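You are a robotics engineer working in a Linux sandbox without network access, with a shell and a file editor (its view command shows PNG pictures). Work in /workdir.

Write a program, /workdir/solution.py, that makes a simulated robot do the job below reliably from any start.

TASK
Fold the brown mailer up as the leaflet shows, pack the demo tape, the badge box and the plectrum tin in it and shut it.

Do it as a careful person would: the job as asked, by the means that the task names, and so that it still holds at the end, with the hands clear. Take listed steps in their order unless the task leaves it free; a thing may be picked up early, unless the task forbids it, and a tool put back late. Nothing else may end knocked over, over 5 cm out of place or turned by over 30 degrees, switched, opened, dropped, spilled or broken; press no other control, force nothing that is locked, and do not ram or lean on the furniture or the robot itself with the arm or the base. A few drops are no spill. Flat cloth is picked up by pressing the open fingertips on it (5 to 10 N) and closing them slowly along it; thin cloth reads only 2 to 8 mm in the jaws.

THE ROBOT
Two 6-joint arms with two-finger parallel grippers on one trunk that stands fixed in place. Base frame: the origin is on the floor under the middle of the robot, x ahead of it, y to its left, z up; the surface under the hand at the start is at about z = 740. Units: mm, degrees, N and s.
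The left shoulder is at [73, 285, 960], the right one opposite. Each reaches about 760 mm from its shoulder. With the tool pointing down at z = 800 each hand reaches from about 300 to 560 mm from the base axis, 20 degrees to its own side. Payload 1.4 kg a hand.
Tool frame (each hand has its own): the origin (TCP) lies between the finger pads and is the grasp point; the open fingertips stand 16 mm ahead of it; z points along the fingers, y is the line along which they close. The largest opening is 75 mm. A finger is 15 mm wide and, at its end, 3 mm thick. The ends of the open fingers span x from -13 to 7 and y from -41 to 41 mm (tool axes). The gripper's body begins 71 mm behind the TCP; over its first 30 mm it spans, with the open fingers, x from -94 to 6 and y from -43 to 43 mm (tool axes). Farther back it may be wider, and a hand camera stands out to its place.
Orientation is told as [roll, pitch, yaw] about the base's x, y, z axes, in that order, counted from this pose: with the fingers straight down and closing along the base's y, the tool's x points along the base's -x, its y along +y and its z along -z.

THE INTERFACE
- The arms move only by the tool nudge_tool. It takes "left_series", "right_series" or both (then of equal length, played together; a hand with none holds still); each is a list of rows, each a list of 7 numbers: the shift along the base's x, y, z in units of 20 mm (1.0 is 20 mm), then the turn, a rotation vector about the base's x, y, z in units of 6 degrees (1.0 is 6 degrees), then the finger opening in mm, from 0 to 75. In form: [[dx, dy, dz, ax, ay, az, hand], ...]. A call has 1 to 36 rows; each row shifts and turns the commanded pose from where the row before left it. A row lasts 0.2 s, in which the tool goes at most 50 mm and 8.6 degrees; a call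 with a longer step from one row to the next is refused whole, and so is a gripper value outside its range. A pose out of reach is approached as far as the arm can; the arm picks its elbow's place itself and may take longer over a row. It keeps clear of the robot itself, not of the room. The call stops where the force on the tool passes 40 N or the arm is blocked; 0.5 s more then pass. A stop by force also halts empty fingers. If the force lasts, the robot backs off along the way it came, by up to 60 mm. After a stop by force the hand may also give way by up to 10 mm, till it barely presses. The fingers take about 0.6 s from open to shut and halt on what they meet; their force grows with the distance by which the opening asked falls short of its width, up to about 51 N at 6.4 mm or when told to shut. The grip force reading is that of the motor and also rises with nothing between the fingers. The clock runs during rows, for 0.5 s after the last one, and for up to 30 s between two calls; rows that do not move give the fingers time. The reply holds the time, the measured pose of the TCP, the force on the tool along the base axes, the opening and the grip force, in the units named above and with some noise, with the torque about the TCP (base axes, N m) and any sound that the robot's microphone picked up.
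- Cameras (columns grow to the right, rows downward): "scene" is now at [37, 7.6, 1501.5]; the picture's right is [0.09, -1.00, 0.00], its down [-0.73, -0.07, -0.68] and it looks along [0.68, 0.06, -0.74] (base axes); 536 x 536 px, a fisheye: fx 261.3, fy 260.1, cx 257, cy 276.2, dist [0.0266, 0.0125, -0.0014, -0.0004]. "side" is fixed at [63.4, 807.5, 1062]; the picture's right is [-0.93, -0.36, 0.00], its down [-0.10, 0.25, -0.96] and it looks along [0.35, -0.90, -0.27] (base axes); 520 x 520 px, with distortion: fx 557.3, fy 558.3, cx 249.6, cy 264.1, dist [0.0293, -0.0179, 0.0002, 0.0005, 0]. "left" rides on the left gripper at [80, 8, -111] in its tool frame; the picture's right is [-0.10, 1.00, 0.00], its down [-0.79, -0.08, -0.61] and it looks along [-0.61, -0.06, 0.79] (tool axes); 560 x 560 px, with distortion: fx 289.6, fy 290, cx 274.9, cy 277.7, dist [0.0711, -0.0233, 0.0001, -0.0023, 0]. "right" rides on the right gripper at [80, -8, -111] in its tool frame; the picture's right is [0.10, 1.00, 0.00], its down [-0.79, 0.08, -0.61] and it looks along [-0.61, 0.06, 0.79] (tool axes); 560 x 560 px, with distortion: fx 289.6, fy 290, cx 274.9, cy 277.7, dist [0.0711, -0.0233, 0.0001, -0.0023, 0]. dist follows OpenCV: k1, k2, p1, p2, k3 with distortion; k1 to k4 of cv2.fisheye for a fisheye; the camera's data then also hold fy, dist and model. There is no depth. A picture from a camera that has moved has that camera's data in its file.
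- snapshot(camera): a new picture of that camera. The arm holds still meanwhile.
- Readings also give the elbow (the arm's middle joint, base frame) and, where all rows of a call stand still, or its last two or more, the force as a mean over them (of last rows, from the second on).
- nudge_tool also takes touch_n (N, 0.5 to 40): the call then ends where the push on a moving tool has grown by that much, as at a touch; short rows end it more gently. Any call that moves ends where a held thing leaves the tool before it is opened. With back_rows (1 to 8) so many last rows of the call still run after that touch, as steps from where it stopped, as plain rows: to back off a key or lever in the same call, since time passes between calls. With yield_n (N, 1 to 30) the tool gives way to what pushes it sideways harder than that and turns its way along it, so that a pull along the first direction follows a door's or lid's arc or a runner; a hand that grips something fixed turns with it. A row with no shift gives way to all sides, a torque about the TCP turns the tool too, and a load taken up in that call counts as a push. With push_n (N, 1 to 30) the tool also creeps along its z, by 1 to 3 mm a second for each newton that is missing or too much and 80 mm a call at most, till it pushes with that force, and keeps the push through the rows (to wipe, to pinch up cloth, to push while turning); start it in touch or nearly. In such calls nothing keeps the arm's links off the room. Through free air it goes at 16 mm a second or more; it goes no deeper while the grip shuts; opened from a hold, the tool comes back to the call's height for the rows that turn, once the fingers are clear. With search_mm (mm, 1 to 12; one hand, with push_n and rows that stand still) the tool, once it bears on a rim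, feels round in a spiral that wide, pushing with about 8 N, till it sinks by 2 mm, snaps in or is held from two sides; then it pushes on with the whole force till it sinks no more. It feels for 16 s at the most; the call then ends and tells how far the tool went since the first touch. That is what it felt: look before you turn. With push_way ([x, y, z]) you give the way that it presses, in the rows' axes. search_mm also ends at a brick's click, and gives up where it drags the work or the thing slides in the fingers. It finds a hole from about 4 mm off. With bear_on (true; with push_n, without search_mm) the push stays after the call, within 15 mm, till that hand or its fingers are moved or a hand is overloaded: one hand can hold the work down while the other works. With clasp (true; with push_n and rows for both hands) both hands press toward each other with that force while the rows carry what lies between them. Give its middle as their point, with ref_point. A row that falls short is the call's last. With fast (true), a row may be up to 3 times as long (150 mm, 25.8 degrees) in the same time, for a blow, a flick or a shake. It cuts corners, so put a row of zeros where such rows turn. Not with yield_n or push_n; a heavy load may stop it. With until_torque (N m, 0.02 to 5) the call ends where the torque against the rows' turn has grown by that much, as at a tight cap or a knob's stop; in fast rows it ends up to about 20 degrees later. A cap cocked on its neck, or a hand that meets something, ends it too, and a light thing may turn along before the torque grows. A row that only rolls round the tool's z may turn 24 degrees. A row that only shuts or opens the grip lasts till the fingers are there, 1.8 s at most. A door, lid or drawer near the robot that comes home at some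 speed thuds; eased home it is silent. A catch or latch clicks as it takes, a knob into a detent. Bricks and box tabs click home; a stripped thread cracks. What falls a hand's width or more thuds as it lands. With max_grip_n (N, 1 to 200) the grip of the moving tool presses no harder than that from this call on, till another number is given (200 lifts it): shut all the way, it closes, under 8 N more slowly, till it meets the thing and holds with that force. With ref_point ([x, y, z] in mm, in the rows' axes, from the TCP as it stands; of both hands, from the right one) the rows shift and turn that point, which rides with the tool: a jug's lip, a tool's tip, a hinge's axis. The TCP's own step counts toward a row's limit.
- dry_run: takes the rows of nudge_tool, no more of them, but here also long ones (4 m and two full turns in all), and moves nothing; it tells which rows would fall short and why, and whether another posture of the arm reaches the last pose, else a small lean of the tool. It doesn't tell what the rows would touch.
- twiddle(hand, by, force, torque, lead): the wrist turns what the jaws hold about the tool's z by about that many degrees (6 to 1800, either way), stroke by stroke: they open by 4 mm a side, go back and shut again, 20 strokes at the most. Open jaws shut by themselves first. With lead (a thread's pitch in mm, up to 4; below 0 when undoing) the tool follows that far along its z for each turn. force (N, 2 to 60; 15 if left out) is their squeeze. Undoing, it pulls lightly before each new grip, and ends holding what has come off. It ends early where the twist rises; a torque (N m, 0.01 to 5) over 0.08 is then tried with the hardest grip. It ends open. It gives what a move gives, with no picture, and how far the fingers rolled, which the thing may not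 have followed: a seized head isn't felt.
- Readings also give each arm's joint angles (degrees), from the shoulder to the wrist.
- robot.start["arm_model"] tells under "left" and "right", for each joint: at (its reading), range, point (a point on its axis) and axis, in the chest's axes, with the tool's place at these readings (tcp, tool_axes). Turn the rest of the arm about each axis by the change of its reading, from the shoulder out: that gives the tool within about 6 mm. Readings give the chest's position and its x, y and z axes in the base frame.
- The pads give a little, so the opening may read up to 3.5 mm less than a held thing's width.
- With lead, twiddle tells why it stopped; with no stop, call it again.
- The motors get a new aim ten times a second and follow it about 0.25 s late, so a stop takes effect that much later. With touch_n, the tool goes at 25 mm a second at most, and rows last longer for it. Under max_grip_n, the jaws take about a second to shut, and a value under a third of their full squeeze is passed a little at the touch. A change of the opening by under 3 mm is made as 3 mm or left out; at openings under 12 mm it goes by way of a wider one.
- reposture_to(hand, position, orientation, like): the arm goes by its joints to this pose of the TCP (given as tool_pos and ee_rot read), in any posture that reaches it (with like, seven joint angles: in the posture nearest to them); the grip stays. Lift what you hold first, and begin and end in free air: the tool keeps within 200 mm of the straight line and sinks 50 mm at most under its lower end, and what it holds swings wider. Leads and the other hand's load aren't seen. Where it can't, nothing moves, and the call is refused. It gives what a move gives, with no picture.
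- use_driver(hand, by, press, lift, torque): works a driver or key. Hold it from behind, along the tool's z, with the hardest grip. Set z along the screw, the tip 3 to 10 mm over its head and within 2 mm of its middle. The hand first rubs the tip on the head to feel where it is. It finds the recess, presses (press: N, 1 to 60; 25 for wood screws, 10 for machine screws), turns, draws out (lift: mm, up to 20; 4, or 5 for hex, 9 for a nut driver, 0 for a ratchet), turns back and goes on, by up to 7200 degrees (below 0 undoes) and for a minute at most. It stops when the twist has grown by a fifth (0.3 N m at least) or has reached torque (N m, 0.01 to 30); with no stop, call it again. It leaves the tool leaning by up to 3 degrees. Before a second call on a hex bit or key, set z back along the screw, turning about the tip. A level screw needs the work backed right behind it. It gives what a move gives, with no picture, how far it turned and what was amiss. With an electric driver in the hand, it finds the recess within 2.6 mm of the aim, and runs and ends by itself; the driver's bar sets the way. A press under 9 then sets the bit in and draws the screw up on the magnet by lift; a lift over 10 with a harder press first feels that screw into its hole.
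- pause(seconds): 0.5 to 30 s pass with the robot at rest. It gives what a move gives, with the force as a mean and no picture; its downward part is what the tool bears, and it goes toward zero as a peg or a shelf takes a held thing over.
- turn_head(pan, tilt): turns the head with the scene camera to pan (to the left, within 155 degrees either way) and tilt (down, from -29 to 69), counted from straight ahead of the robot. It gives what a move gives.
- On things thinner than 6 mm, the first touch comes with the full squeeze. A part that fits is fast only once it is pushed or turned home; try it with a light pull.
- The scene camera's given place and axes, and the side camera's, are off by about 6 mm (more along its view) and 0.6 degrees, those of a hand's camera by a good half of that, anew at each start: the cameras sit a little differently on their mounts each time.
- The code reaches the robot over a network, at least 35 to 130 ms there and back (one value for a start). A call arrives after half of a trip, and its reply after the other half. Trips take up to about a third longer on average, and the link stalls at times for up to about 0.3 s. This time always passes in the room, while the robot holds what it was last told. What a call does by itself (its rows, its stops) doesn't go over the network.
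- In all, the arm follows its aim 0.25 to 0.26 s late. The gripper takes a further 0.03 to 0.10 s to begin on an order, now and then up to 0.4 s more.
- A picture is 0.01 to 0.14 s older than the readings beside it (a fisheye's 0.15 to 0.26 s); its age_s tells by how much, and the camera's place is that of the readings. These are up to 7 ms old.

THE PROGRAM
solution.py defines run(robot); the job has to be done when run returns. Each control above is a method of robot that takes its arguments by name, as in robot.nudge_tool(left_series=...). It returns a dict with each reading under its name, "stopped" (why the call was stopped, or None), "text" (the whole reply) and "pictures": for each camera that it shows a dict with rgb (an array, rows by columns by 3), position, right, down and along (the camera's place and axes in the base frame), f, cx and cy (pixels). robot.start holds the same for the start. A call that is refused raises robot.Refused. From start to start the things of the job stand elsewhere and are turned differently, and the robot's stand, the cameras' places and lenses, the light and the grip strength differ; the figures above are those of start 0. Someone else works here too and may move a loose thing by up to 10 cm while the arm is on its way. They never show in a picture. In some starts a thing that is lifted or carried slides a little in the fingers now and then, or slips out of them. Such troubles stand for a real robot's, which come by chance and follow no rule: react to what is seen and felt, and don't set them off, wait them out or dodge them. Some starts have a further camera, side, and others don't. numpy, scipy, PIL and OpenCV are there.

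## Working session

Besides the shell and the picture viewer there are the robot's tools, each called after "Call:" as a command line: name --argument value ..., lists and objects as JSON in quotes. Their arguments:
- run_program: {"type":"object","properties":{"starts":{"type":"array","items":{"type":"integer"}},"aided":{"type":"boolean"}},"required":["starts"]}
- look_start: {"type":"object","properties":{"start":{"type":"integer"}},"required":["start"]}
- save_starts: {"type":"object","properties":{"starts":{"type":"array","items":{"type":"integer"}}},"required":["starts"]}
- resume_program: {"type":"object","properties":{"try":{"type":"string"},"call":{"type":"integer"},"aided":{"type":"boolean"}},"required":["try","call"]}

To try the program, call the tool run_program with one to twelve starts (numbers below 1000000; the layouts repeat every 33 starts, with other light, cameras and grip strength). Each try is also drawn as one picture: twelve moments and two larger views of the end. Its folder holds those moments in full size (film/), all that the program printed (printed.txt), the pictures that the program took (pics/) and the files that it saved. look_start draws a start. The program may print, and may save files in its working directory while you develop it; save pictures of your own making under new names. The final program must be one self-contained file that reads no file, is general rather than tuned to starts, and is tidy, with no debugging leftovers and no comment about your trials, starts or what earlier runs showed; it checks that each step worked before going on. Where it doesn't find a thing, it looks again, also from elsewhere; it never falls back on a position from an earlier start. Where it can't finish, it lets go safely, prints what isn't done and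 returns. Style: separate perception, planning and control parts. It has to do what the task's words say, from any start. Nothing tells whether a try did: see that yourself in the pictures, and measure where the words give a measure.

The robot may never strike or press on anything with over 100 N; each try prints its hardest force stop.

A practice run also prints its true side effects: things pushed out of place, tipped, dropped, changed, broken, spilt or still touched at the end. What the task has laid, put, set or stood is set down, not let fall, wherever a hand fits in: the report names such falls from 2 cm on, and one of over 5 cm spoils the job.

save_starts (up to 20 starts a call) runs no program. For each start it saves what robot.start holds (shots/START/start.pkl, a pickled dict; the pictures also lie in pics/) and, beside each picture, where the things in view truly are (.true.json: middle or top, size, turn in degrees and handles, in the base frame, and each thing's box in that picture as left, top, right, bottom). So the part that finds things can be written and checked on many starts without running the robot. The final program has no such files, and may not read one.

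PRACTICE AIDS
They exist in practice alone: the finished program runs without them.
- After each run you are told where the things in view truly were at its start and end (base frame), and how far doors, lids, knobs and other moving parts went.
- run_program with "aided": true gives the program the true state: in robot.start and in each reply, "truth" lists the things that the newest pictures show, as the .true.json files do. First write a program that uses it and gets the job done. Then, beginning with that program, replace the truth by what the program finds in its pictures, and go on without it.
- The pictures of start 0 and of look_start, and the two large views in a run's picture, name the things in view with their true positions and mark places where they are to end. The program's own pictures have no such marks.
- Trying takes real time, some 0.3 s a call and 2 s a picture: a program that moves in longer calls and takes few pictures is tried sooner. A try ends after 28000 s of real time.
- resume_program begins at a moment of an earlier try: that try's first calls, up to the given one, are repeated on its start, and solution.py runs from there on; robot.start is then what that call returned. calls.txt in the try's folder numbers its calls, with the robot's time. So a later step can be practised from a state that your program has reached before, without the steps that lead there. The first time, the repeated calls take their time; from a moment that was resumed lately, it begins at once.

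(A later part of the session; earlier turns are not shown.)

```bash
cd /workdir; sed -n 1,420p src/c_plan.py
```

```text
# ======================================================================================
# Planning: free moves, and the strokes that push, fold and carry
# ======================================================================================


@dataclass
class Way:
    """A pose for the fingertips, and how to get there.

    With pad (1 or -1) the pose is that of the finger on this side of the tool's y. On the way the hand comes to
    exert the torque and the force, the latter at the point `at` if that is given. step is in mm a row.
    """
    p: np.ndarray
    R: np.ndarray
    opening: float = None
    force: np.ndarray = field(default_factory=ZERO.copy)
    torque: np.ndarray = field(default_factory=ZERO.copy)
    at: np.ndarray = None
    pad: float = 0
    step: float = 30
    rows: int = None

    def but(self, shift=ZERO, **changes):
        return replace(self, p=self.p + shift, **changes)

    def back(self, distance, **changes):
        return self.but(-distance * self.R[:, 2], **changes)

    def raised(self, height):
        return self.but(max(height - self.p[2], 0) * UP)

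    def centred(self):
        """The same pose, told by the middle between the fingertips."""
        return self.but(-self.pad * self.opening / 2 * self.R[:, 1], pad=0) if self.pad else self


def pad_toward(R, way):
    """Which finger of a tool stands toward this way."""
    return np.sign(R[:, 1] @ way)


def leaning(angle, toward, upright=UP):
    c, n = cos_sin(angle)
    return c * upright + n * toward


def at_ease(hand, p, tilt):
    """The pose at p with the fingers down, tilted away from the shoulder."""
    return Way(vec(*p), rot_z(heading(p - shoulder(hand))) @ rot_y(-tilt) @ TOOL_DOWN)


def leeway(hand, *ways):
    """How freely an arm takes these poses: degrees to a joint's limit, or mm from the hand to the robot's stand."""
    def one(way):
        x, _, z, radius = hand_balls(way.p - way.R @ TIP, way.R, 75).T
        return min(reach_margin(hand, way.p, way.R), (np.maximum(x - STAND_FRONT, z - STAND_TOP) - radius).min())
    return min(one(way.centred()) for way in ways)


def sight_past_stand(way, item):
    """By how many mm the hand's camera, in this pose, sees all of a thing past the edge of the robot's stand."""
    eye, nearest = way.p + way.R @ EYE, item.at(ITEM_POINTS)[:, 0].min()
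    return max(eye[0], np.interp(STAND_TOP + 23, (TABLE, eye[2]), (nearest, eye[0]))) - STAND_FRONT - 16


def stowed(hand):
    """Out of the head camera's view of the table."""
    return at_ease(hand, vec(330, 400 * SIDE[hand], 1100), 30)


def watching(hand):
    """With the hand's camera on the middle of the table."""
    return Way(vec(380, 240 * SIDE[hand], 980), tool_axes(vec(0, 0.78 * SIDE[hand], 0.62), vec(-1, 0, 0)))


def peering(box):
    """With the right hand's camera looking down into the box."""
    return Way(box.at('base', 40, -30, 190), tool_axes(box.way('base', 0.25, 0, 1), box.way('base', 0.3, -1)))


def searching(hand):
    """Poses from which a hand's camera sees its half of the table from several sides."""
    spots = [at_ease(hand, vec(x, y * SIDE[hand], 960), tilt) for x, y, tilt in ((400, 480, 5), (440, 180, 10))]
    return [spot.but(R=spot.R @ rot_z(roll)) for spot in spots for roll in (0, 80, -80)]


def calibration_views(hand, centre, count, seed):
    """Varied poses, well above the table, in which the hand's camera looks at a spot; near ones follow each other."""
    random, views = np.random.default_rng(seed), []
    while len(views) < count:
        p = random.uniform((300, -60, 850), (520, 260, 900)) * (1, SIDE[hand], 1)
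        lean, camera = (rot_z(angle)[:, 0] for angle in random.uniform(0, 360, 2))
        R = tool_axes(leaning(random.uniform(0, 65), lean), camera)
        eye, sight = p + R @ EYE, R @ (-0.61, 0, 0.79)
        if sight[2] > -0.6 or eye[2] < 880 or eye[0] < 200 or (p + R @ (-95, 0, -64))[2] < 840:
            continue
        if np.linalg.norm(eye + sight * (TABLE - eye[2]) / sight[2] - centre) < 110 and reach_margin(hand, p, R) > 12:
            views.append(Way(p, R, 75))
    ordered = [stowed(hand)]
    while views:
        distances = [abs(posture(hand, view) - posture(hand, ordered[-1])).max() for view in views]
        ordered.append(views.pop(np.argmin(distances)))
    return ordered[1:]


def posture(hand, way):
    return inverse(hand, way.p - way.R @ TIP, way.R, stretch=True)


def glide(hand, start, end, straight):
    """Poses a row apart, in which the joints turn evenly; with straight the fingertips keep to a line."""
    first, last = posture(hand, start), posture(hand, end)
    count = 1 + int(max(np.linalg.norm(end.p - start.p) / 40, np.linalg.norm(last - first) / 8))
    ways = []
    for share in np.arange(1, count) / count:
        p, R = forward(hand, first + share * (last - first))
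        ways.append(Way(start.p + share * (end.p - start.p) if straight else p + R @ TIP, R, rows=1))
    return ways + [Way(end.p, end.R, rows=1)]


PANEL_POINTS = {name: np.vstack([np.argwhere(raster[::9, ::9])[:, ::-1] * 9 - Rim.RASTER, PANELS[name][3]])
                for name, raster in RIM.rasters.items()}
ITEM_POINTS = np.mgrid[-0.5:0.5:9j, -0.5:0.5:5j, 0.3:1:4j].reshape(3, -1).T
LEAFLET = 675


def mailer_points(mailer):
    frames = {name: mailer.frame(name) for name in PANELS}
    return np.vstack([p + PANEL_POINTS[name] @ R[:, :2].T for name, (R, p) in frames.items()])


class Room:
    """What an arm keeps clear of: the table, the leaflet at its back, the work and the balls of the other arm."""

    def __init__(self, mailers, items, balls):
        points = [*map(mailer_points, mailers), *(item.at(ITEM_POINTS) for item in items)]
        self.work, self.balls = cKDTree(np.vstack([ZERO, *points])), balls

    def clearance(self, hand, way, opening):
        balls = arm_balls(hand, posture(hand, way), opening)
        centres = balls[:, :3]
        gaps = (self.work.query(centres)[0], centres[:, 2] - TABLE,
                np.maximum(LEAFLET - centres[:, 0], centres[:, 2] - 1000),
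                (cdist(centres, self.balls[:, :3]) - self.balls[:, 3]).min(1))
        return (np.min(gaps, 0) - balls[:, 3]).min()

    def risk(self, hand, path, opening):
        """Zero for a path that keeps its distance, or at least gains it as it leaves its ends."""
        gaps = np.array([self.clearance(hand, way, opening) for way in path])
        leeways = np.array([leeway(hand, way) for way in path])
        rows = np.arange(len(path))
        wanted = np.minimum(np.minimum(gaps[0] + 4 * rows, gaps[-1] + 4 * rows[::-1]), 20) - 2
        cramped = np.maximum(min(leeways[0], leeways[-1], 4) - leeways, 0)
        return (np.maximum(wanted - gaps, 0) ** 2).sum() + 100 * cramped.sum()

    def route(self, hand, start, end):
        """Ways that lead through free air from one pose to another."""
        opening = start.opening if end.opening is None else end.opening
        end = end.but(opening=opening).centred()
        aside = at_ease(hand, vec(340, 330 * SIDE[hand], 980), 15)
        detours = [[], *([start.raised(height), end.raised(height)] for height in (860, 930, 1000, 1060)), [aside],
                   [start.raised(930), aside, end.raised(930)], [start.back(60), aside, end.back(60)]]
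        best, least = None, np.inf
        for detour, straight in itertools.product(detours, (True, False)):
            knots = [start, *detour, end]
            path = [way for a, b in zip(knots, knots[1:]) for way in glide(hand, a, b, straight)]
            risk = self.risk(hand, [start, *path], max(start.opening, opening))
            if risk < least:
                best, least = path, risk
            if least == 0:
                break
        best[len(best) // 3].opening = opening
        return best + best[-1:]


def pressing(spot, force):
    """Come down on a spot with shut fingers and hold it down."""
    return [spot.but(100 * UP, opening=0), spot.but(10 * UP), spot.but(step=4), spot.but(force=-force * UP, rows=5)]


def flat_station(side):
    """Where the blank lies while its long walls are folded: its front toward the hand at that side."""
    return 370, -105 * side, -90 + 87 * side


def box_station(x):
    """Where the box stands from then on: its front toward the robot."""
    return x, 0, -90


def offset_from(mailer, station):
    """Distance and turn by which the mailer is off a station."""
    return np.linalg.norm(mailer.pos[:2] - station[:2]), abs(wrap(mailer.yaw - station[2]))


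def slid(blank, station, share):
    """The flat blank on its way to a station: it gets there before it has turned all the way."""
    return blank.placed(*blank.toward(station, min(1.6 * share, 1)).pos[:2], blank.toward(station, share).yaw)


class Shove:
    """Two fingertips bear on the flat blank and slide it toward a station."""
    SPOTS = [(0, -88), (0, 180), (0, 262), *((s * x, y) for s in BOX_SIDES for x, y in ((60, -88), (125, 0), (200, 0)))]

    def __init__(self, blank, station):
        self.blank, self.station = blank, station
        choices = itertools.product(itertools.permutations(self.SPOTS, 2), (1, 0.7, 0.45, 0.25))
        spots, share = max(choices, key=lambda choice: self.rating(*choice))
        self.result = slid(blank, station, share)
        distance, turn = offset_from(self.result, (*blank.pos[:2], blank.yaw))
        shares = np.linspace(0, share, 3 + int(max(distance / 10, turn / 4)))
        self.approach, self.slide, self.leave = {}, {}, {}
        for hand, spot in zip(SIDE, spots):
            track = [self.finger(hand, spot, s) for s in shares]
            self.approach[hand] = pressing(track[0], 8)
            self.slide[hand] = [b.but(force=5 * unit(b.p - a.p + 1e-6) - 8 * UP, rows=1)
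                                for a, b in zip(track, track[1:])]
            self.leave[hand] = [track[-1].but(force=-8 * UP, rows=2), track[-1].but(15 * UP, step=8),
                                track[-1].but(90 * UP)]

    def catch_up(self, fingers):
        """Further ways for the fingers, now at these places, that friction has held back."""
        lags = {hand: (self.slide[hand][-1].p - finger) * (1, 1, 0) for hand, finger in fingers.items()}
        return {hand: [self.slide[hand][-1].but(lag, rows=5)] for hand, lag in lags.items() if np.linalg.norm(lag) > 14}

    def finger(self, hand, spot, share):
        p = slid(self.blank, self.station, share).at('base', *spot, CARD / 2)
        return at_ease(hand, p, np.interp(np.linalg.norm((p - shoulder(hand))[:2]), (400, 600), (4, 35)))

    def rating(self, spots, share):
        worst = 20
        for s in (0, share / 2, share):
            a, b = (self.finger(hand, spot, s) for hand, spot in zip(SIDE, spots))
            worst = min(worst, leeway('left', a, a.but(100 * UP)), leeway('right', b, b.but(100 * UP)),
                        (min(a.p[0], b.p[0]) - 240) / 2, (a.p[1] - b.p[1] - 150) / 4)
        return worst + 30 * share + math.dist(*spots) / 40 if worst > 6 else worst - 100


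class FrontFold:
    """A pad catches the front wall's cut edge and lifts it; the shut fingers then get under it and fold it over."""
    HEIGHT = 73

    def __init__(self, blank, side, force=19):
        self.blank, self.x = blank, -30 * side
        self.outward, self.camera = blank.way('base', 0, -1), blank.way('base', -side, 0)
        self.hinge = blank.at('base', self.x, -56.5, -CARD / 2)
        holder = tool_axes(leaning(40, blank.way('base', -0.25 * side, 1)), vec(-1, 0, 0))
        self.hold = pressing(Way(blank.at('base', -self.x, 8, CARD / 2), holder), 22)
        edge, under = self.edge, self.under
        self.approach = [edge(0, 14, height=80, opening=75)]
        self.catch = [edge(0, 14, height=14, step=20), edge(0, 12, height=-1.5, step=5),
                      edge(0, 0, 3, -1.5, height=-1.5, step=6), edge(0, 0, 7, -2, height=-1, rows=2)]
        self.lift = [edge(8.25 * k, 0, 7, min(1.8 * k, 4.5), rows=1) for k in (1, 2, 3, 4)]
        self.lower = [edge(20, 0, 4.9, 2.2, rows=1), edge(8, 0, 2.3, rows=1), edge(8, 16, rows=2)]
        self.start_over = [edge(33, 16, rows=2)]
        self.fold = [[edge(27, 22), under(24, 100, 50, opening=0, rows=6), under(5, 88, 55, step=15),
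                      under(7, 62, 55, step=8)],
                     [under(*key, rows=2) for key in ((20, 58, 55, 1), (35, 55, 55, 2.5), (50, 55, 50, 3.5),
                                                      (70, 55, 45, 4), (90, 55, 40, 4))],
                     [under(angle, 55, 38, 4, rows=2) for angle in (110, 130, 145)],
                     [under(152, 55, 38, 12, rows=3), under(157, 55, 38, force, rows=3)]]
        self.leave = [under(angle, 55, 38, push, rows=2) for angle, push in ((140, 4), (115, 1), (90, 0), (70, 0))]
        self.leave.append(under(70, 100, 38))

    def tool(self, lean):
        return tool_axes(leaning(lean, self.outward), self.camera)

    def edge(self, angle, gap, push=0.0, lift=0.0, height=0.0, **how):
        radial, R = leaning(90 - angle, self.outward), self.tool(10)
        return Way(self.hinge + (self.HEIGHT + gap) * radial + height * UP, R, pad=pad_toward(R, self.outward),
                   force=lift * leaning(-angle, self.outward) - push * radial, **how)

    def under(self, angle, radius, lean, force=0.0, **how):
        wall = self.blank.bent({'front': angle})
        return Way(wall.at('front', self.x, -56.5 - radius, -4), self.tool(lean),
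                   force=force * wall.way('front', 0, 0, 1), **how)

    def edge_caught(self, pad):
        """Whether the pad, which now is at this place, has stayed on the edge."""
        return np.linalg.norm(pad - self.hinge) > self.HEIGHT - 13


class BackFold:
    """One hand tips the blank by its front wall so that the other gets a finger under the lid and takes hold of it.

    That hand then folds the back wall over while the first one holds the base down.
    """

    def __init__(self, mailer, side):
        self.mailer, self.side = mailer, side
        self.hold = pressing(Way(mailer.at('base', 0, -20, CARD / 2), tool_axes(
            leaning(10, mailer.way('base', -1.15 * side, -1)), mailer.way('base', -side, 0))), 22)
        self.R = self.on_lid(45, 0).R
        self.pad = pad_toward(self.R, -UP)
        anchor = self.anchor = self.on_front(mailer)
        self.tip_up = [anchor.but(step=15), self.on_front(mailer.tipped(('outer', side), 12)).but(force=UP, rows=4)]
        self.set_down = [anchor.but(rows=4), anchor.but(rows=1), anchor.but(opening=50, rows=3), anchor.but(60 * UP)]
        self.approach = [self.under(275, 90, opening=75)]
        self.scoop = [self.under(262, 22), self.under(255, 13, step=8), self.under(205, 13, step=15)]
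        self.take = [*(self.on_lid(angle, 0.35 * angle).but(R=self.R, pad=self.pad) for angle in (10, 22)),
                     self.bend(35, 12).but(pad=self.pad), self.bend(38, 10).but(pad=self.pad, opening=0, rows=5)]
        self.fold = [[self.bend(*key)] for key in ((55, -5, 1), (75, -24, 2), (95, -46, 3), (110, -62, 3),
                                                   (122, -74, 1))]
        self.overfold = [[self.bend(*key)] for key in ((130, -90, 0), (140, -76, 4), (146, -70, 8))]
        self.ease = [self.on_lid(*key).but(force=-2 * UP) for key in ((130, -66), (110, -58), (85, -48))]

    @staticmethod
    def station(side):
        return 410, -95 * side, -90 + 68 * side

    def on_front(self, mailer):
        return Way(*mailer.pinch('front', (-20 * self.side, -104.5), (-0.2 * self.side, -1), (-self.side, 0)))

    def on_lid(self, back, lid):
        c, n = cos_sin(35)
        shape = self.mailer.bent({'back': back, 'lid': lid})
        return Way(*shape.pinch('lid', (-104 * self.side, 197), (-self.side * n, c), (-self.side, 0)))

    def under(self, y, height, **how):
        return Way(self.mailer.at('lid', -100 * self.side, y, height - CARD / 2), self.R, pad=self.pad, **how)

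    def bend(self, back, lid, down=0):
        """The grip on the lid at these angles, with the load that both creases take there."""
        shape = self.mailer.bent({'back': back, 'lid': lid})
        lid_moment = np.clip(0.004 * lid, -0.2, 0.2)
        push = (min(0.004 * back + 0.03, 0.22) - lid_moment) / 0.073
        if back <= 115:
            force = push * shape.way('back', 0, 0, 1) - down * shape.way('back', 0, 1)
        else:
            force = -(push / cos_sin(180 - back)[0] + down) * UP
        return self.on_lid(back, lid).but(force=force, torque=lid_moment * shape.way('base', 1, 0),
                                          at=shape.at('back', -90 * self.side, 129.5))


class Drag:
    """A hand takes the standing front wall by its middle and draws the mailer toward a station."""

    def __init__(self, mailer, station):
        self.mailer, self.station = mailer, station
        choices = itertools.product(itertools.product(SIDE, (1, -1), (0, -20, 20)), (1, 0.75, 0.5, 0.3))
        grip, share = max(choices, key=lambda choice: self.rating(*choice))
        self.hand, self.grip, self.result = grip[0], self.held(grip, 0), mailer.toward(station, share)
        count = 2 + int(share * offset_from(mailer, station)[1] / 10)
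        self.track = [self.held(grip, share * k / count).but(force=0.5 * UP, step=15) for k in range(1, count + 1)]

    def held(self, grip, share):
        (_, camera, lean), front = grip, self.mailer.angles['front']
        c, n = cos_sin(lean)
        moved = self.mailer.toward(self.station, share).bent({'front': front + (87 - front) * min(2 * share, 1)})
        return Way(*moved.pinch('front', (0, -104.5), (n, -c), (camera, 0)))

    def rating(self, grip, share):
        first, middle, last = (self.held(grip, s) for s in (0, share / 2, share))
        worst = leeway(grip[0], first.back(60), first, middle, last, last.back(60))
        return min(worst, 25) + 30 * share - abs(grip[2]) / 10 if worst > 8 else worst - 100


class EarFold:
    """A hand takes an ear by its faces, from above, and turns it in; the other holds the far side flap down."""

    def __init__(self, mailer, wall, side):
        self.mailer, self.wall, self.side, self.ear = mailer, wall, side, (wall + ' ear', side)
        self.hold = pressing(Way(mailer.at('base', -200 * side, -20, CARD / 2),
                                 tool_axes(mailer.way('base', -0.2 * side, -0.1, 1), vec(-1, 0, 0))), 18)
        self.toward_wall, self.lean, upright = {'front': (-1, 10, 88), 'back': (1, 22, 90)}[wall]
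        now = mailer.angles[self.ear]
        grip = self.held(max(now, 15), upright)
        around = Way(self.held(now, mailer.angles[wall], 108).p, grip.R)
        self.approach = [around.but(70 * UP, opening=40), around.but(step=15)]
        self.take = [grip.but(rows=4), grip.but(opening=16, rows=2), grip.but(opening=0, rows=2)]
        self.fold = [self.held(angle, upright).but(rows=1) for angle in np.linspace(max(now, 15), 152, 21)[1:]]
        self.ease = [self.held(angle, upright).but(rows=1) for angle in np.linspace(152, 95, 9)[1:]]
        self.leave = [self.ease[-1].but(opening=30, rows=3), self.ease[-1].but(70 * UP, rows=None)]

    def held(self, angle, wall_angle, y=105):
        c, n = cos_sin(self.lean)
        s, t = self.side, self.toward_wall
        shape = self.mailer.bent({self.ear: angle, self.wall: wall_angle})
        return Way(*shape.pinch(self.ear, (120 * s, y * t), (s * n, t * c), (s * t, 0)))


def side_tool(mailer, side, outward, frontward):
    """Orientation for work on a side wall: leaning out and toward the front, the camera toward the front."""
    front = mailer.way('base', 0, -1)
    upright = leaning(frontward, front, mailer.way('base', 0, 0, 1))
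    return tool_axes(leaning(outward, mailer.way('base', side, 0), upright), front)


class SideFold:
    """One hand tips the mailer by its far side so that the other gets under a side flap.

    That hand rolls the flap over the ears, takes the doubled wall between its fingers and pushes its tabs home.
    The first hand keeps the back wall just short of upright: leaning in, it would bar the flap's way.
    """

    def __init__(self, mailer, side):
        self.mailer, self.side = mailer, side
        self.anchor = self.far_side(mailer)
        upright = mailer.bent({'back': 88})
        self.tip_up = [self.far_side(upright).but(force=-5 * UP, rows=5),
                       self.far_side(upright.tipped(('outer', -side), 9)).but(
                           force=-2 * UP, torque=0.1 * mailer.way('base', 0, -side), rows=4)]
        self.set_down = [self.far_side(upright).but(rows=4),
                         self.far_side(upright).but(force=-12 * UP, at=mailer.at('base', -87 * side, 52), rows=5)]
        self.approach = [self.under(275, 80, opening=0)]
        self.scoop = [self.under(262, 22), self.under(255, 14, step=8), self.under(217, 14, step=15)]
        push, roll, astride = self.push, self.roll, self.astride
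        self.pad = pad_toward(side_tool(mailer, side, 0, 18), mailer.way('base', -side, 0))
        self.fold = [[push(20, 12, 55, 0.5, -5, 18), push(42, 15, 50, 1, 5, 25), push(66, 16, 38, 1.2, 15, 35),
                      push(85, 22, 25, 1.2, opening=56, pad=self.pad, rows=6)],
                     [push(89, 48, 16, 1.5, pad=self.pad), push(89, 70, 10, 2.5, pad=self.pad)],
                     [roll(3, 42, 6, 4), roll(20, 42, 3, 1), roll(40, 44), roll(58, 50)]]
        self.squeeze = [[astride(24, 26, 1)], [astride(34, 0)]]
        self.push_home = [[astride(28, 0, rows=2)], [astride(18, 0, 12)], [astride(17, 0, 24)]]
        self.leave = [astride(17, 0), astride(18, 30), astride(95, 30, rows=None)]

    def far_side(self, mailer):
        s = -self.side
```

```bash
cd /workdir; cat src/d_control.py; cat sm.sh lg.sh
```

```text
# ======================================================================================
# Control: from ways to rows of commands, and from replies to poses and pictures
# ======================================================================================


class Trouble(Exception):
    """Something did not go as planned."""


@dataclass
class Aim:
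    """What an arm is asked for in one row. p and R are the true pose of the TCP, q the readings that give it."""
    p: np.ndarray
    R: np.ndarray
    q: np.ndarray
    flanks: np.ndarray
    opening: float
    load: np.ndarray
    command: tuple


def finger_point(pad, opening):
    return TIP + (0, pad * opening / 2, 0)


class Arm:
    """One arm. Its joints are soft and sticky, so its commands lead the aim by what friction and load take up."""
    FRICTION = vec(0.23, 0.74, 0.5, 0.36, 0.46, 0.36)
    STIFFNESS = vec(85, 85, 85, 11, 11, 11)

    def __init__(self, hand, start):
        self.hand, self.errors, self.in_step = hand, ArmErrors(hand), True
        self.read(start)
        camera, (p, R) = Camera(start['pictures'][hand]), self.pose
        self.mount, self.axes = (camera.pos - p) @ R, R.T @ camera.R
        self.aim = Aim(p, R, self.q, np.zeros(6), self.width, np.zeros(6), self.pose)
        self.rebase()

    def read(self, reply):
        turn = Rotation.from_euler('xyz', reply[self.hand + '_ee_rot'], degrees=True).as_matrix()
        self.pose = vec(*reply[self.hand + '_tool_pos']), turn @ TOOL_DOWN
        self.q = inverse(self.hand, *self.pose, stretch=True)
        self.width = reply[self.hand + '_width']

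    def rebase(self):
        """Take the pose that the arm stands in as its aim, with no load."""
        p, R = self.errors.true_pose(self.q, self.aim.flanks)
        self.aim = replace(self.aim, p=p, R=R, q=self.q, load=np.zeros(6))

    def get_in_step(self):
        """A stop leaves the robot's command some mm off ours. How far shows at the end of a move through free air."""
        if not self.in_step:
            (p, R), (aimed_p, aimed_R), command = self.pose, forward(self.hand, self.aim.q), self.aim.command
            self.aim = replace(self.aim, command=(command[0] + p - aimed_p, R @ aimed_R.T @ command[1]))
            self.in_step = True

    def finger(self, pad=0):
        """Where the fingertips, or one of them, truly are."""
        p, R = self.errors.true_pose(self.q, self.aim.flanks)
        return p + R @ finger_point(pad, self.width)

    def here(self):
        return Way(self.aim.p + self.aim.R @ TIP, self.aim.R, self.aim.opening)

    def balls(self):
        balls = arm_balls(self.hand, self.q, self.width)
        balls[:, :3] += self.errors.true_pose(self.q, self.aim.flanks)[0] - self.pose[0]
        return balls

    def shot(self, camera):
        R = camera.R @ self.axes.T
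        q = inverse(self.hand, camera.pos - R @ self.mount, R, stretch=True)
        return Shot(self.hand, camera, q, self.aim.flanks, self.mount, self.axes)

    def plan(self, ways):
        """The aims of the rows that lead through these ways."""
        aims, lead = [self.aim], np.zeros(6)
        for way in ways:
            first = aims[-1]
            last_opening = first.opening if way.opening is None else way.opening
            lever = ZERO if way.at is None else way.at - way.p
            last_load = np.r_[way.force, way.torque + np.cross(lever, way.force) / 1000]
            start, turn = first.p + first.R @ finger_point(way.pad, first.opening), rotvec_of(way.R @ first.R.T)
            count = way.rows or 1 + int(max(np.linalg.norm(way.p - start) / way.step, np.linalg.norm(turn) / 7.5))
            for share in np.arange(1, count + 1) / count:
                opening = first.opening + share * (last_opening - first.opening) if way.pad else last_opening
                point, R = finger_point(way.pad, opening), rotation(share * turn) @ first.R
                p, load = start + share * (way.p - start) - R @ point, first.load + share * (last_load - first.load)
                motion = (self.errors.readings_for(p, R, aims[-1].flanks) - aims[-1].q) / 0.15
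                flanks, lead = np.clip(aims[-1].flanks + motion, -1, 1), np.clip(lead + motion, -1, 1)
                q = self.errors.readings_for(p, R, flanks)
                give = np.degrees(joint_torques(self.hand, q, load[:3], load[3:], point) / self.STIFFNESS)
                command = np.clip(q + self.FRICTION * lead + give, JOINT_RANGE[:, 0] + 1.5, JOINT_RANGE[:, 1] - 1.5)
                reached = self.errors.true_pose(np.clip(q, *JOINT_RANGE.T), flanks)[0]
                if np.linalg.norm(reached - p) > 15:
                    raise Trouble(f'the {self.hand} hand does not reach {np.round(p)}')
                aims.append(Aim(p, R, q, flanks, opening, load, forward(self.hand, command)))
        return aims[1:]

    def in_short_steps(self, aims):
        """These aims with more put between, so that no row is longer than the robot takes."""
        steps, (p, R) = [], self.aim.command
        for aim in aims:
            shift, turn = aim.command[0] - p, rotvec_of(aim.command[1] @ R.T)
            count = 1 + int(max(np.linalg.norm(shift) / 49.5, np.linalg.norm(turn) / 8.55))
            steps += [replace(aim, command=(p + shift * k / count, rotation(turn * k / count) @ R))
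                      for k in range(1, count + 1)]
            p, R = aim.command
        return steps

    def rows(self, aims):
        commands = [self.aim.command] + [aim.command for aim in aims]
        return [np.r_[(p - before) / 20, rotvec_of(R @ turned.T) / 6, np.clip(aim.opening, 0, 75)].tolist()
                for (before, turned), (p, R), aim in zip(commands, commands[1:], aims)]


class Body:
    """The robot: both arms, the head's camera and the microphone."""
    MOST_ROWS = 36

    def __init__(self, robot):
        self.robot = robot
        self.arms = {hand: Arm(hand, robot.start) for hand in SIDE}
        self.head_pose, self.tints, self.clicks = None, {}, 0

    def call(self, control, **arguments):
        try:
            reply = getattr(self.robot, control)(**arguments)
        except self.robot.Refused as refusal:
            raise Trouble(f'{control} was refused: {refusal}') from None
        self.clicks += reply['text'].count('click')
        if 'left_tool_pos' in reply:
            for arm in self.arms.values():
                arm.read(reply)
        return reply

    def move(self, ways, settle=1, carrying=False, **options):
        """Play the ways of one hand or both, and stand for some rows at the end.

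        Card that shifts in the jaws halts a call as if it had left them; unless a thing is carried, the move goes on.
        """
        todo = {hand: self.arms[hand].plan(series) for hand, series in ways.items()}
        for _ in range(20):
            todo = {hand: self.arms[hand].in_short_steps(aims) for hand, aims in todo.items()}
            length, settle = max(map(len, todo.values())) + settle, 0
            todo = {hand: aims + aims[-1:] * (length - len(aims)) for hand, aims in todo.items()}
            series = {hand + '_series': self.arms[hand].rows(aims[:self.MOST_ROWS]) for hand, aims in todo.items()}
            resting = {hand: arm.pose for hand, arm in self.arms.items() if hand not in todo}
            reply = self.call('nudge_tool', **series, **options)
            stopped = reply['stopped'] or ('a pose is out of reach' if 'out of reach' in reply['text'] else '')
            row = re.search(r'row (\d+)', stopped)
            played = min(int(row[1]) if row else self.MOST_ROWS, length)
            for hand, aims in todo.items():
                self.arms[hand].aim = aims[played - 1]
            todo = {hand: aims[played:] for hand, aims in todo.items()}
            if stopped:
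                todo = {hand: todo.get(hand) or [arm.aim] for hand, arm in self.arms.items()}
                for hand, arm in self.arms.items():
                    arm.aim, arm.in_step = replace(arm.aim, command=resting.get(hand, arm.pose)), False
                if carrying or 'held thing' not in stopped:
                    break
            elif played == length:
                return
        for arm in self.arms.values():
            arm.rebase()
        raise Trouble(stopped)

    def wait(self, seconds):
        self.call('pause', seconds=seconds)

    def camera(self, name):
        """A new picture, at the pose that the robot gives for its camera."""
        return Camera(self.call('snapshot', camera=name)['pictures'][name], self.tints.get(name))

    def view(self, name):
        """A new picture, at its camera's true pose and with the arms masked."""
        camera = self.camera(name)
        if name in self.arms:
            camera = camera.posed(*self.arms[name].errors.camera_pose(self.arms[name].shot(camera)))
        elif self.head_pose:
            camera = camera.posed(*self.head_pose)
        for arm in self.arms.values():
            camera.hide(arm.balls())
        return camera
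# usage: sh sm.sh run
for d in /workdir/runs/$1_start*; do echo "--- ${d##*/}"; awk '/^==/{s=$2" "$3" "$4" "$5" "$6} /Starting|GIVING|CRASH|FIX|BAD|ALL DONE/{print "["s"]",substr($0,1,120)} /^END/{print}' $d/log.txt | sed -E 's/ (fear|bear|outer)[+-]=90//g; s/; the comm.*//' | cut -c1-230; done
# usage: sh lg.sh run start 'from pattern' [lines]
sed -n "/$3/,\$p" /workdir/runs/$1_start$2/log.txt | sed -E 's/ (fear|bear)[+-]\+[0-9]+//g; s/-0([,)])/0\1/g; s/; the commanded pose.*//' | sed -E "s/ (dem|bad|ple)=[-0-9,T]+/${5:+&}/g" | cut -c1-170 | head -${4:-40}
```

```bash
cd /workdir; sed -n 420,710p src/c_plan.py
```

```text
        s = -self.side
        if mailer.angles['inner', s] > 60:
            return Way(mailer.at('base', 87.3 * s, -5, 42), side_tool(mailer, s, 0, 20))
        c, n = cos_sin(28)
        return Way(*mailer.bent({('back ear', s): 90}).pinch(('back ear', s), (117 * s, 105), (s * n, c), (s, 0)))

    def under(self, x, height, **how):
        return Way(self.mailer.at('base', x * self.side, -5, height), side_tool(self.mailer, self.side, 55, 18), **how)

    def push(self, outer, curl, outward, force, y=22, frontward=45, **how):
        """A finger on the inner wall; curl is the sum of the angles of the two creases above the outer wall."""
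        s, top = self.side, min(0.7 * curl, 70)
        shape = self.mailer.bent({('outer', s): outer, ('top', s): top, ('inner', s): curl - top})
        return Way(shape.at(('inner', s), 215.5 * s, y, -CARD), side_tool(shape, s, outward, frontward),
                   force=force * shape.way(('inner', s), 0, 0, 1), **how)

    def roll(self, dip, radius, outward=0, gap=0):
        """One finger on the inner wall as it dips into the box, the other behind the outer wall."""
        c, n = cos_sin(dip)
        x = 84.5 - radius * c - CARD / 2 * n
        return Way(self.mailer.at('base', x * self.side, 22, 76 - radius * n + CARD / 2 * c),
                   side_tool(self.mailer, self.side, outward, 45), 92 + gap - x, -3 * c * UP, pad=self.pad, rows=3)

    def dipped(self, pad):
        """Whether the finger on the inner wall, which now is at this place, has got into the box."""
        return self.mailer.local(pad)[2] < 58

    def astride(self, height, opening, force=0, rows=3):
        x = 91.8 - max(opening, 9) / 2
        return Way(self.mailer.at('base', x * self.side, 22, height), side_tool(self.mailer, self.side, 0, 45), opening,
                   -force * UP, at=self.mailer.at('base', 87 * self.side, -40, 75), rows=rows)


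class WallHold:
    """A hand takes a finished side wall from the front, draws the box to its station and holds it down."""
    STATION = box_station(425)

    def __init__(self, box, side, as_stop):
        """With as_stop the hand stands where the lid, or the lid's wing on this side, comes up against it."""
        self.result, lean = box.placed(*self.STATION), 24 if as_stop and box.angles['wing', side] < 60 else 52
        first, last = (Way(m.at('base', 87.3 * side, -12, 56), side_tool(m, side, 0, lean)) for m in (box, self.result))
        away = 45 * (UP + self.result.way('base', 0, -1))
        self.approach = [first.but(away, opening=45), first.but(step=15)]
        self.take = [first.but(opening=0, rows=3)]
        self.hold = [last.but(step=12), last.but(force=-14 * UP, at=self.result.at('base', 72 * side, 0, 48), rows=5)]
        self.leave = [last.but(rows=3), last.but(opening=45, rows=3), last.but(away)]


def lid_tool(box, side, lid):
    """Orientation that comes at the lid from one side, in its plane."""
    c, n = cos_sin(68)
    shape = box.bent({'lid': lid})
    return tool_axes(shape.way('lid', side * n, c), shape.way('lid', side * c, -n))


class LidLift:
    """The shut fingers get behind the lid, which lies back, and push it over till it stays nearly upright."""

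    def __init__(self, box, side, top):
        R = lid_tool(box, side, 0)

        def behind(angle, force):
            shape = box.bent({'lid': angle})
            return Way(shape.at('lid', 98 * side, 192, -5), R, force=force * shape.way('lid', 0, 0, 1), rows=2)

        self.approach = [Way(box.at('base', 180 * side, 140, 130), R, 0), Way(box.at('base', 170 * side, 140, 100), R),
                         Way(box.at('base', 98 * side, 140, 100), R)]
        self.push = [behind(-45, 0.5), behind(-30, 1.5), behind(-15, 1.8), behind(2, 1.8), behind(top, 2)]
        self.leave = [behind(top - 12, 1), behind(top - 27, 0)]
        self.leave.append(self.leave[-1].but(box.way('base', 80 * side, 0), rows=None))


class WingFold:
    """One finger swings a wing of the lid forward; the other comes behind the lid, and they squeeze the wing over.

    The lid gives way till it leans on the other hand, at about the angle STOP.
    """
    STOP = 11

    def __init__(self, box, side):
        lid = box.angles['lid']
        R = lid_tool(box, side, max(lid + 5, -3))
        pad = pad_toward(R, box.way('lid', 0, 0, 1))

        def at(x, z, opening=62, wing=0, force=0.0, give=0, rows=None):
            shape = box.bent({('wing', side): wing, 'lid': lid + give * (self.STOP - lid)})
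            return Way(shape.at('lid', x * side, 186, z), R, opening, force * shape.way(('wing', side), 0, 0, 1),
                       pad=pad, rows=rows)

        if box.angles['wing', side] < 35:
            self.approach = [at(172, -15), at(126, -12)]
            swing = [at(126, 0, 62, 0, 0.5, 0, 2), at(122, 20, 62, 25, 1.5, 1, 4), at(111, 35, 62, 50, 2.5, 1, 3),
                     at(95, 40, 62, 70, 3, 0.7, 2), at(79, 39, 62, 88, 3.5, 0.3, 2)]
        else:
            self.approach = [at(172, 34), at(130, 34)]
            swing = [at(79, 36, 62, 88, 1, rows=5)]
        self.fold = [swing, [at(60, 31, 42, 120, 4, rows=4)], [at(52, 17, 21, 150, 3, rows=4)],
                     [at(52, 7, 10, 165, 1.5, rows=3)]]
        self.leave = [at(60, 31, 42, 120, 1, rows=4), at(80, 40, rows=3), at(110, 40), at(172, 40)]


class FlapFold:
    """A hand takes the tuck flap by its faces and bends it forward."""

    def __init__(self, box, side):
        self.box, self.side = box, side
        grip = self.held(0, 18)
        around = Way(self.held(box.angles['lid'], box.angles['flap']).p, grip.R)
        self.approach = [around.back(55, opening=70), around.but(step=15)]
        self.take = [grip.but(opening=0, rows=5)]
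        self.fold = [[self.bend(*key)] for key in ((-8, 50), (-20, 80), (-30, 100), (-40, 116))]
        self.ease = [self.held(-30, 90), self.held(-20, 68)]

    def held(self, lid, flap):
        c, n = cos_sin(31)
        shape = self.box.bent({'lid': lid, 'flap': flap})
        return Way(*shape.pinch('flap', (30 * self.side, 268), (self.side * n, c), (self.side, 0)))

    def bend(self, lid, flap):
        """The grip at these angles, with the load that both creases take there."""
        shape = self.box.bent({'lid': lid, 'flap': flap})
        flap_moment = 0.0035 * min(flap, 20 + 0.344 * flap)
        lid_moment = 0.0037 * max(lid - self.box.angles['lid'], 0.344 * lid - 20)
        return self.held(lid, flap).but(force=(lid_moment - flap_moment) / 0.11 * shape.way('lid', 0, 0, 1),
                                        torque=flap_moment * shape.way('base', 1, 0),
                                        at=shape.at('lid', 20 * self.side, 239))


class Closing:
    """The open fingers straddle the lid's edge: one curls the flap in behind the front wall, one presses the lid down.

    The other hand bears on the far side wall's top meanwhile, with the notch between its fingertips.
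    """

    def __init__(self, box, side):
        self.box, self.side = box, side
        notch = Way(box.at('base', -89 * side, -15, 69), side_tool(box, -side, 55, 45))
        self.hold = [notch.back(60, opening=16), notch.back(14), notch.but(2 * UP, step=5),
                     notch.but(force=-18 * UP, rows=3)]
        self.unhold = [notch.but(rows=2), notch.back(60), notch.back(60).but(box.way('base', -90 * side, 0, 60))]
        self.pad = pad_toward(self.tool(0), box.way('base', 0, -1))
        lid, flap = box.angles['lid'], box.angles['flap']
        on_flap, on_lid = self.on_flap, self.on_lid
        tilt = max(range(14, 45, 5), key=lambda t: min(leeway(HAND_AT[side], on_flap(lid, flap, t, gap=30)), 15))
        self.approach = [on_flap(lid, flap, tilt, gap=30), on_flap(lid, flap, tilt, 0.5, step=8)]
        keys = ((min(lid + 9, 5), flap + 8, tilt - 2), (20, flap + 10, 3), (32, flap + 8, -5), (41, flap + 8))
        self.swing = [[on_flap(*key, down=1.5, step=12)] for key in keys if key[0] > lid]
        self.tuck = [[on_flap(*key[:2], down=2.2, inward=key[2], rows=3)]
                     for key in ((41, 85, 0.8), (42, 100, 1.7), (45, 114, 2.5), (53, 115, 2.5), (60, 115, 2.5))]
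        self.tuck += [[on_lid(68, 17, 51, 3)], [on_lid(76, 5, 54, 3.5)]]
        self.spread = [on_lid(78, 2, 75, 3.5)]
        self.press = [[on_lid(90, 2, 75, 5)], [on_lid(90, 2, 75, 8)]]
        self.leave = [on_lid(90, 2, 75, 0), on_lid(90, 2, 75, 0).but(70 * UP, rows=7)]

    def tool(self, frontward):
        own_side = self.box.way('base', self.side, 0)
        return tool_axes(leaning(28, own_side, leaning(frontward, self.box.way('base', 0, -1))), own_side)

    def contacts(self, lid, flap, gap=0):
        shape, x = self.box.bent({'lid': lid, 'flap': flap}), -12 * self.side
        return shape.at('flap', x, 285, -CARD / 2 - gap), shape.at('lid', x, 193, -CARD / 2)

    def on_flap(self, lid, flap, frontward=None, down=0.0, inward=0.0, gap=0, **how):
        """The front finger on the flap. Without frontward the other one lies on the lid."""
        front, rear = self.contacts(lid, flap, gap)
        opening = 75
        if frontward is None:
            frontward, opening = lid - 90 + flap / 2, min(np.linalg.norm(front - rear), 75)
        return Way(front, self.tool(frontward), opening, self.box.way('base', 0, inward, -down), pad=self.pad, **how)

    def on_lid(self, lid, frontward, opening, down):
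        return Way(self.contacts(lid, 0)[1], self.tool(frontward), opening, -down * UP, pad=-self.pad, rows=3)


@dataclass
class Berth:
    """A thing's place in the box, and the grip in which a hand takes it there."""
    hand: str
    spot: tuple
    yaw: float
    lean: float
    opening: float

    def item(self, name, box):
        return Item(name, box.at('base', *self.spot, CARD / 2), box.yaw + self.yaw)


BERTHS = {BADGE: Berth('right', (29, -16), 90, 15, 58), TIN: Berth('right', (-30, -15), 90, 15, 50),
          TAPE: Berth('left', (0, 31), 0, 18, 27)}


def grip_on(item, turn, lean):
    """Fingertip pose on a thing, with the camera and the wrist's lean toward its heading plus turn."""
    toward = rot_z(item.yaw + turn)[:, 0]
    height = item.size[2] - (22 if item.name == TAPE else 12) + max(abs(lean) - 20, 0) / 8
    return Way(item.foot + height * UP, tool_axes(leaning(lean, toward), toward))


class Carry:
    """A thing is looked at, taken, carried low and level, and set down."""

    def __init__(self, hand, item, goal, turn, lean):
        self.hand, self.item, self.goal, self.turn, self.lean = hand, item, goal, turn, lean
        self.grip, self.place = grip_on(item, turn, lean), grip_on(goal, turn, lean)
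        self.width = item.size[0 if turn % 180 else 1]
        tilt = rotation(30 * (item.name == TAPE) * rot_z(item.yaw)[:, 0])
        self.looks = [self.grip.but(R=tilt @ self.grip.R, opening=75).back(distance) for distance in (85, 42)]
        self.take = [self.grip.but(30 * UP, step=15), self.grip.but(step=8)]
        self.height, self.pace = (16, 14) if item.name == TAPE else (32, 22)
        self.lift = [self.grip.but(self.height * UP, step=10)]
        self.track = self.level_track(self.place)
        self.lower = [self.place.but(12 * UP, step=15), self.place.but(step=5), self.place.but(force=-UP, rows=2)]
        self.leave = [self.place.but(opening=75, rows=4), self.place.but(80 * UP, step=20)]

    def level_track(self, end):
        turn = wrap(self.goal.yaw - self.item.yaw)
        return [Way(self.grip.p + share * (end.p - self.grip.p) + self.height * UP, rot_z(share * turn) @ self.grip.R,
                    step=self.pace) for share in (1 / 3, 2 / 3, 1)]

    def way_back(self, here):
        """From a place on the way to where the thing stood."""
        path = [*self.lift, *self.track]
        nearest = min(range(len(path)), key=lambda k: np.linalg.norm(path[k].p - here.p))
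        return [here.raised(path[nearest].p[2]), *path[nearest::-1], self.grip.but(step=6)]

    def from_place(self, item):
        """The same carry, of the thing as it has been seen from close by."""
        return Carry(self.hand, item, self.goal, self.turn, self.lean)

    def leeway(self):
        sight = min(sight_past_stand(look, self.item) for look in self.looks)
        return min(leeway(self.hand, *self.looks, *self.take, *self.track, self.place, self.leave[-1]), sight)


class Packing(Carry):
    """A carry that ends in the box. It comes in over the side wall, in front of the lid's wings."""

    def __init__(self, item, box):
        berth, self.box = BERTHS[item.name], box
        super().__init__(berth.hand, item, berth.item(item.name, box), 180, berth.lean)
        lane = self.place.but(box.way('base', 0, -20 - berth.spot[1]))
        beside = lane.but(box.way('base', -225 * SIDE[berth.hand] - berth.spot[0], 0))
        self.track = [*self.level_track(beside), beside.but(105 * UP, step=20), lane.but(105 * UP, step=20),
                      self.place.but(92 * UP, step=15)]
        self.leave = [self.place.but(opening=berth.opening, rows=4), self.place.but(110 * UP, step=15)]
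        self.exit = [lane.but(130 * UP), beside.but(140 * UP)]

    def from_place(self, item):
        return Packing(item, self.box)


def plan_packing(item, box):
    """The easier way of packing a thing from where it stands, or None. The tape's label stays toward the robot."""
    flips = (0,) if item.name == TAPE else (0, 180)
    plan = max((Packing(replace(item, yaw=item.yaw + flip), box) for flip in flips), key=Carry.leeway)
    return plan if plan.leeway() > 5 else None


def out_of_the_way(item, swept):
    """Whether a thing stands clear of the points that the mailer sweeps, and of where the hands work on it."""
    gap = cKDTree(swept[:, :2]).query(item.at(ITEM_POINTS)[:, :2])[0].min()
    return gap > 45 and abs(item.foot[1]) > 450


def parking_spots(item, others, swept):
    """Places at the table's end from which a thing can be packed later, the nearest first."""
    side, box = SIDE[BERTHS[item.name].hand], Mailer(*WallHold.STATION)
    yaws = (-45, -65, -25) if item.name == TAPE else (0, -30)
    spots = [Item(item.name, vec(x, y * side, TABLE), yaw) for x in range(335, 540, 40) for y in (470, 535)
             for yaw in yaws]
    spots = [spot for spot in spots if all(np.linalg.norm(spot.foot - other.foot) > 92 for other in others)
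             and out_of_the_way(spot, swept) and plan_packing(spot, box)]
    return sorted(spots, key=lambda spot: np.linalg.norm(spot.foot - item.foot))


def plan_parking(item, spots, room):
    """The easiest carry of a thing to one of the spots, or None."""
    hand, best, best_rating = BERTHS[item.name].hand, None, -np.inf
    turns, flips = ((0, 180), (0,)) if item.name == TAPE else ((0, 90, 180, 270), (0, 180))
    for turn, lean in itertools.product(turns, (0, 15, -15, 30, -28, 45)):
        grip = grip_on(item, turn, lean)
        if leeway(hand, grip) < 3:
            continue
        crowded = max(4 - room.clearance(hand, grip.but(10 * UP), 75), 0)
        for (rank, spot), flip in itertools.product(enumerate(spots[:6]), flips):
            plan = Carry(hand, item, replace(spot, yaw=spot.yaw + flip), turn, lean)
            free = plan.leeway()
            rating = min(free, 20) - abs(lean) / 10 - 4 * (turn % 180 > 0) - rank / 2 - 2 * crowded
            if free > 3 and rating > best_rating:
                best, best_rating = plan, rating
    return best
```

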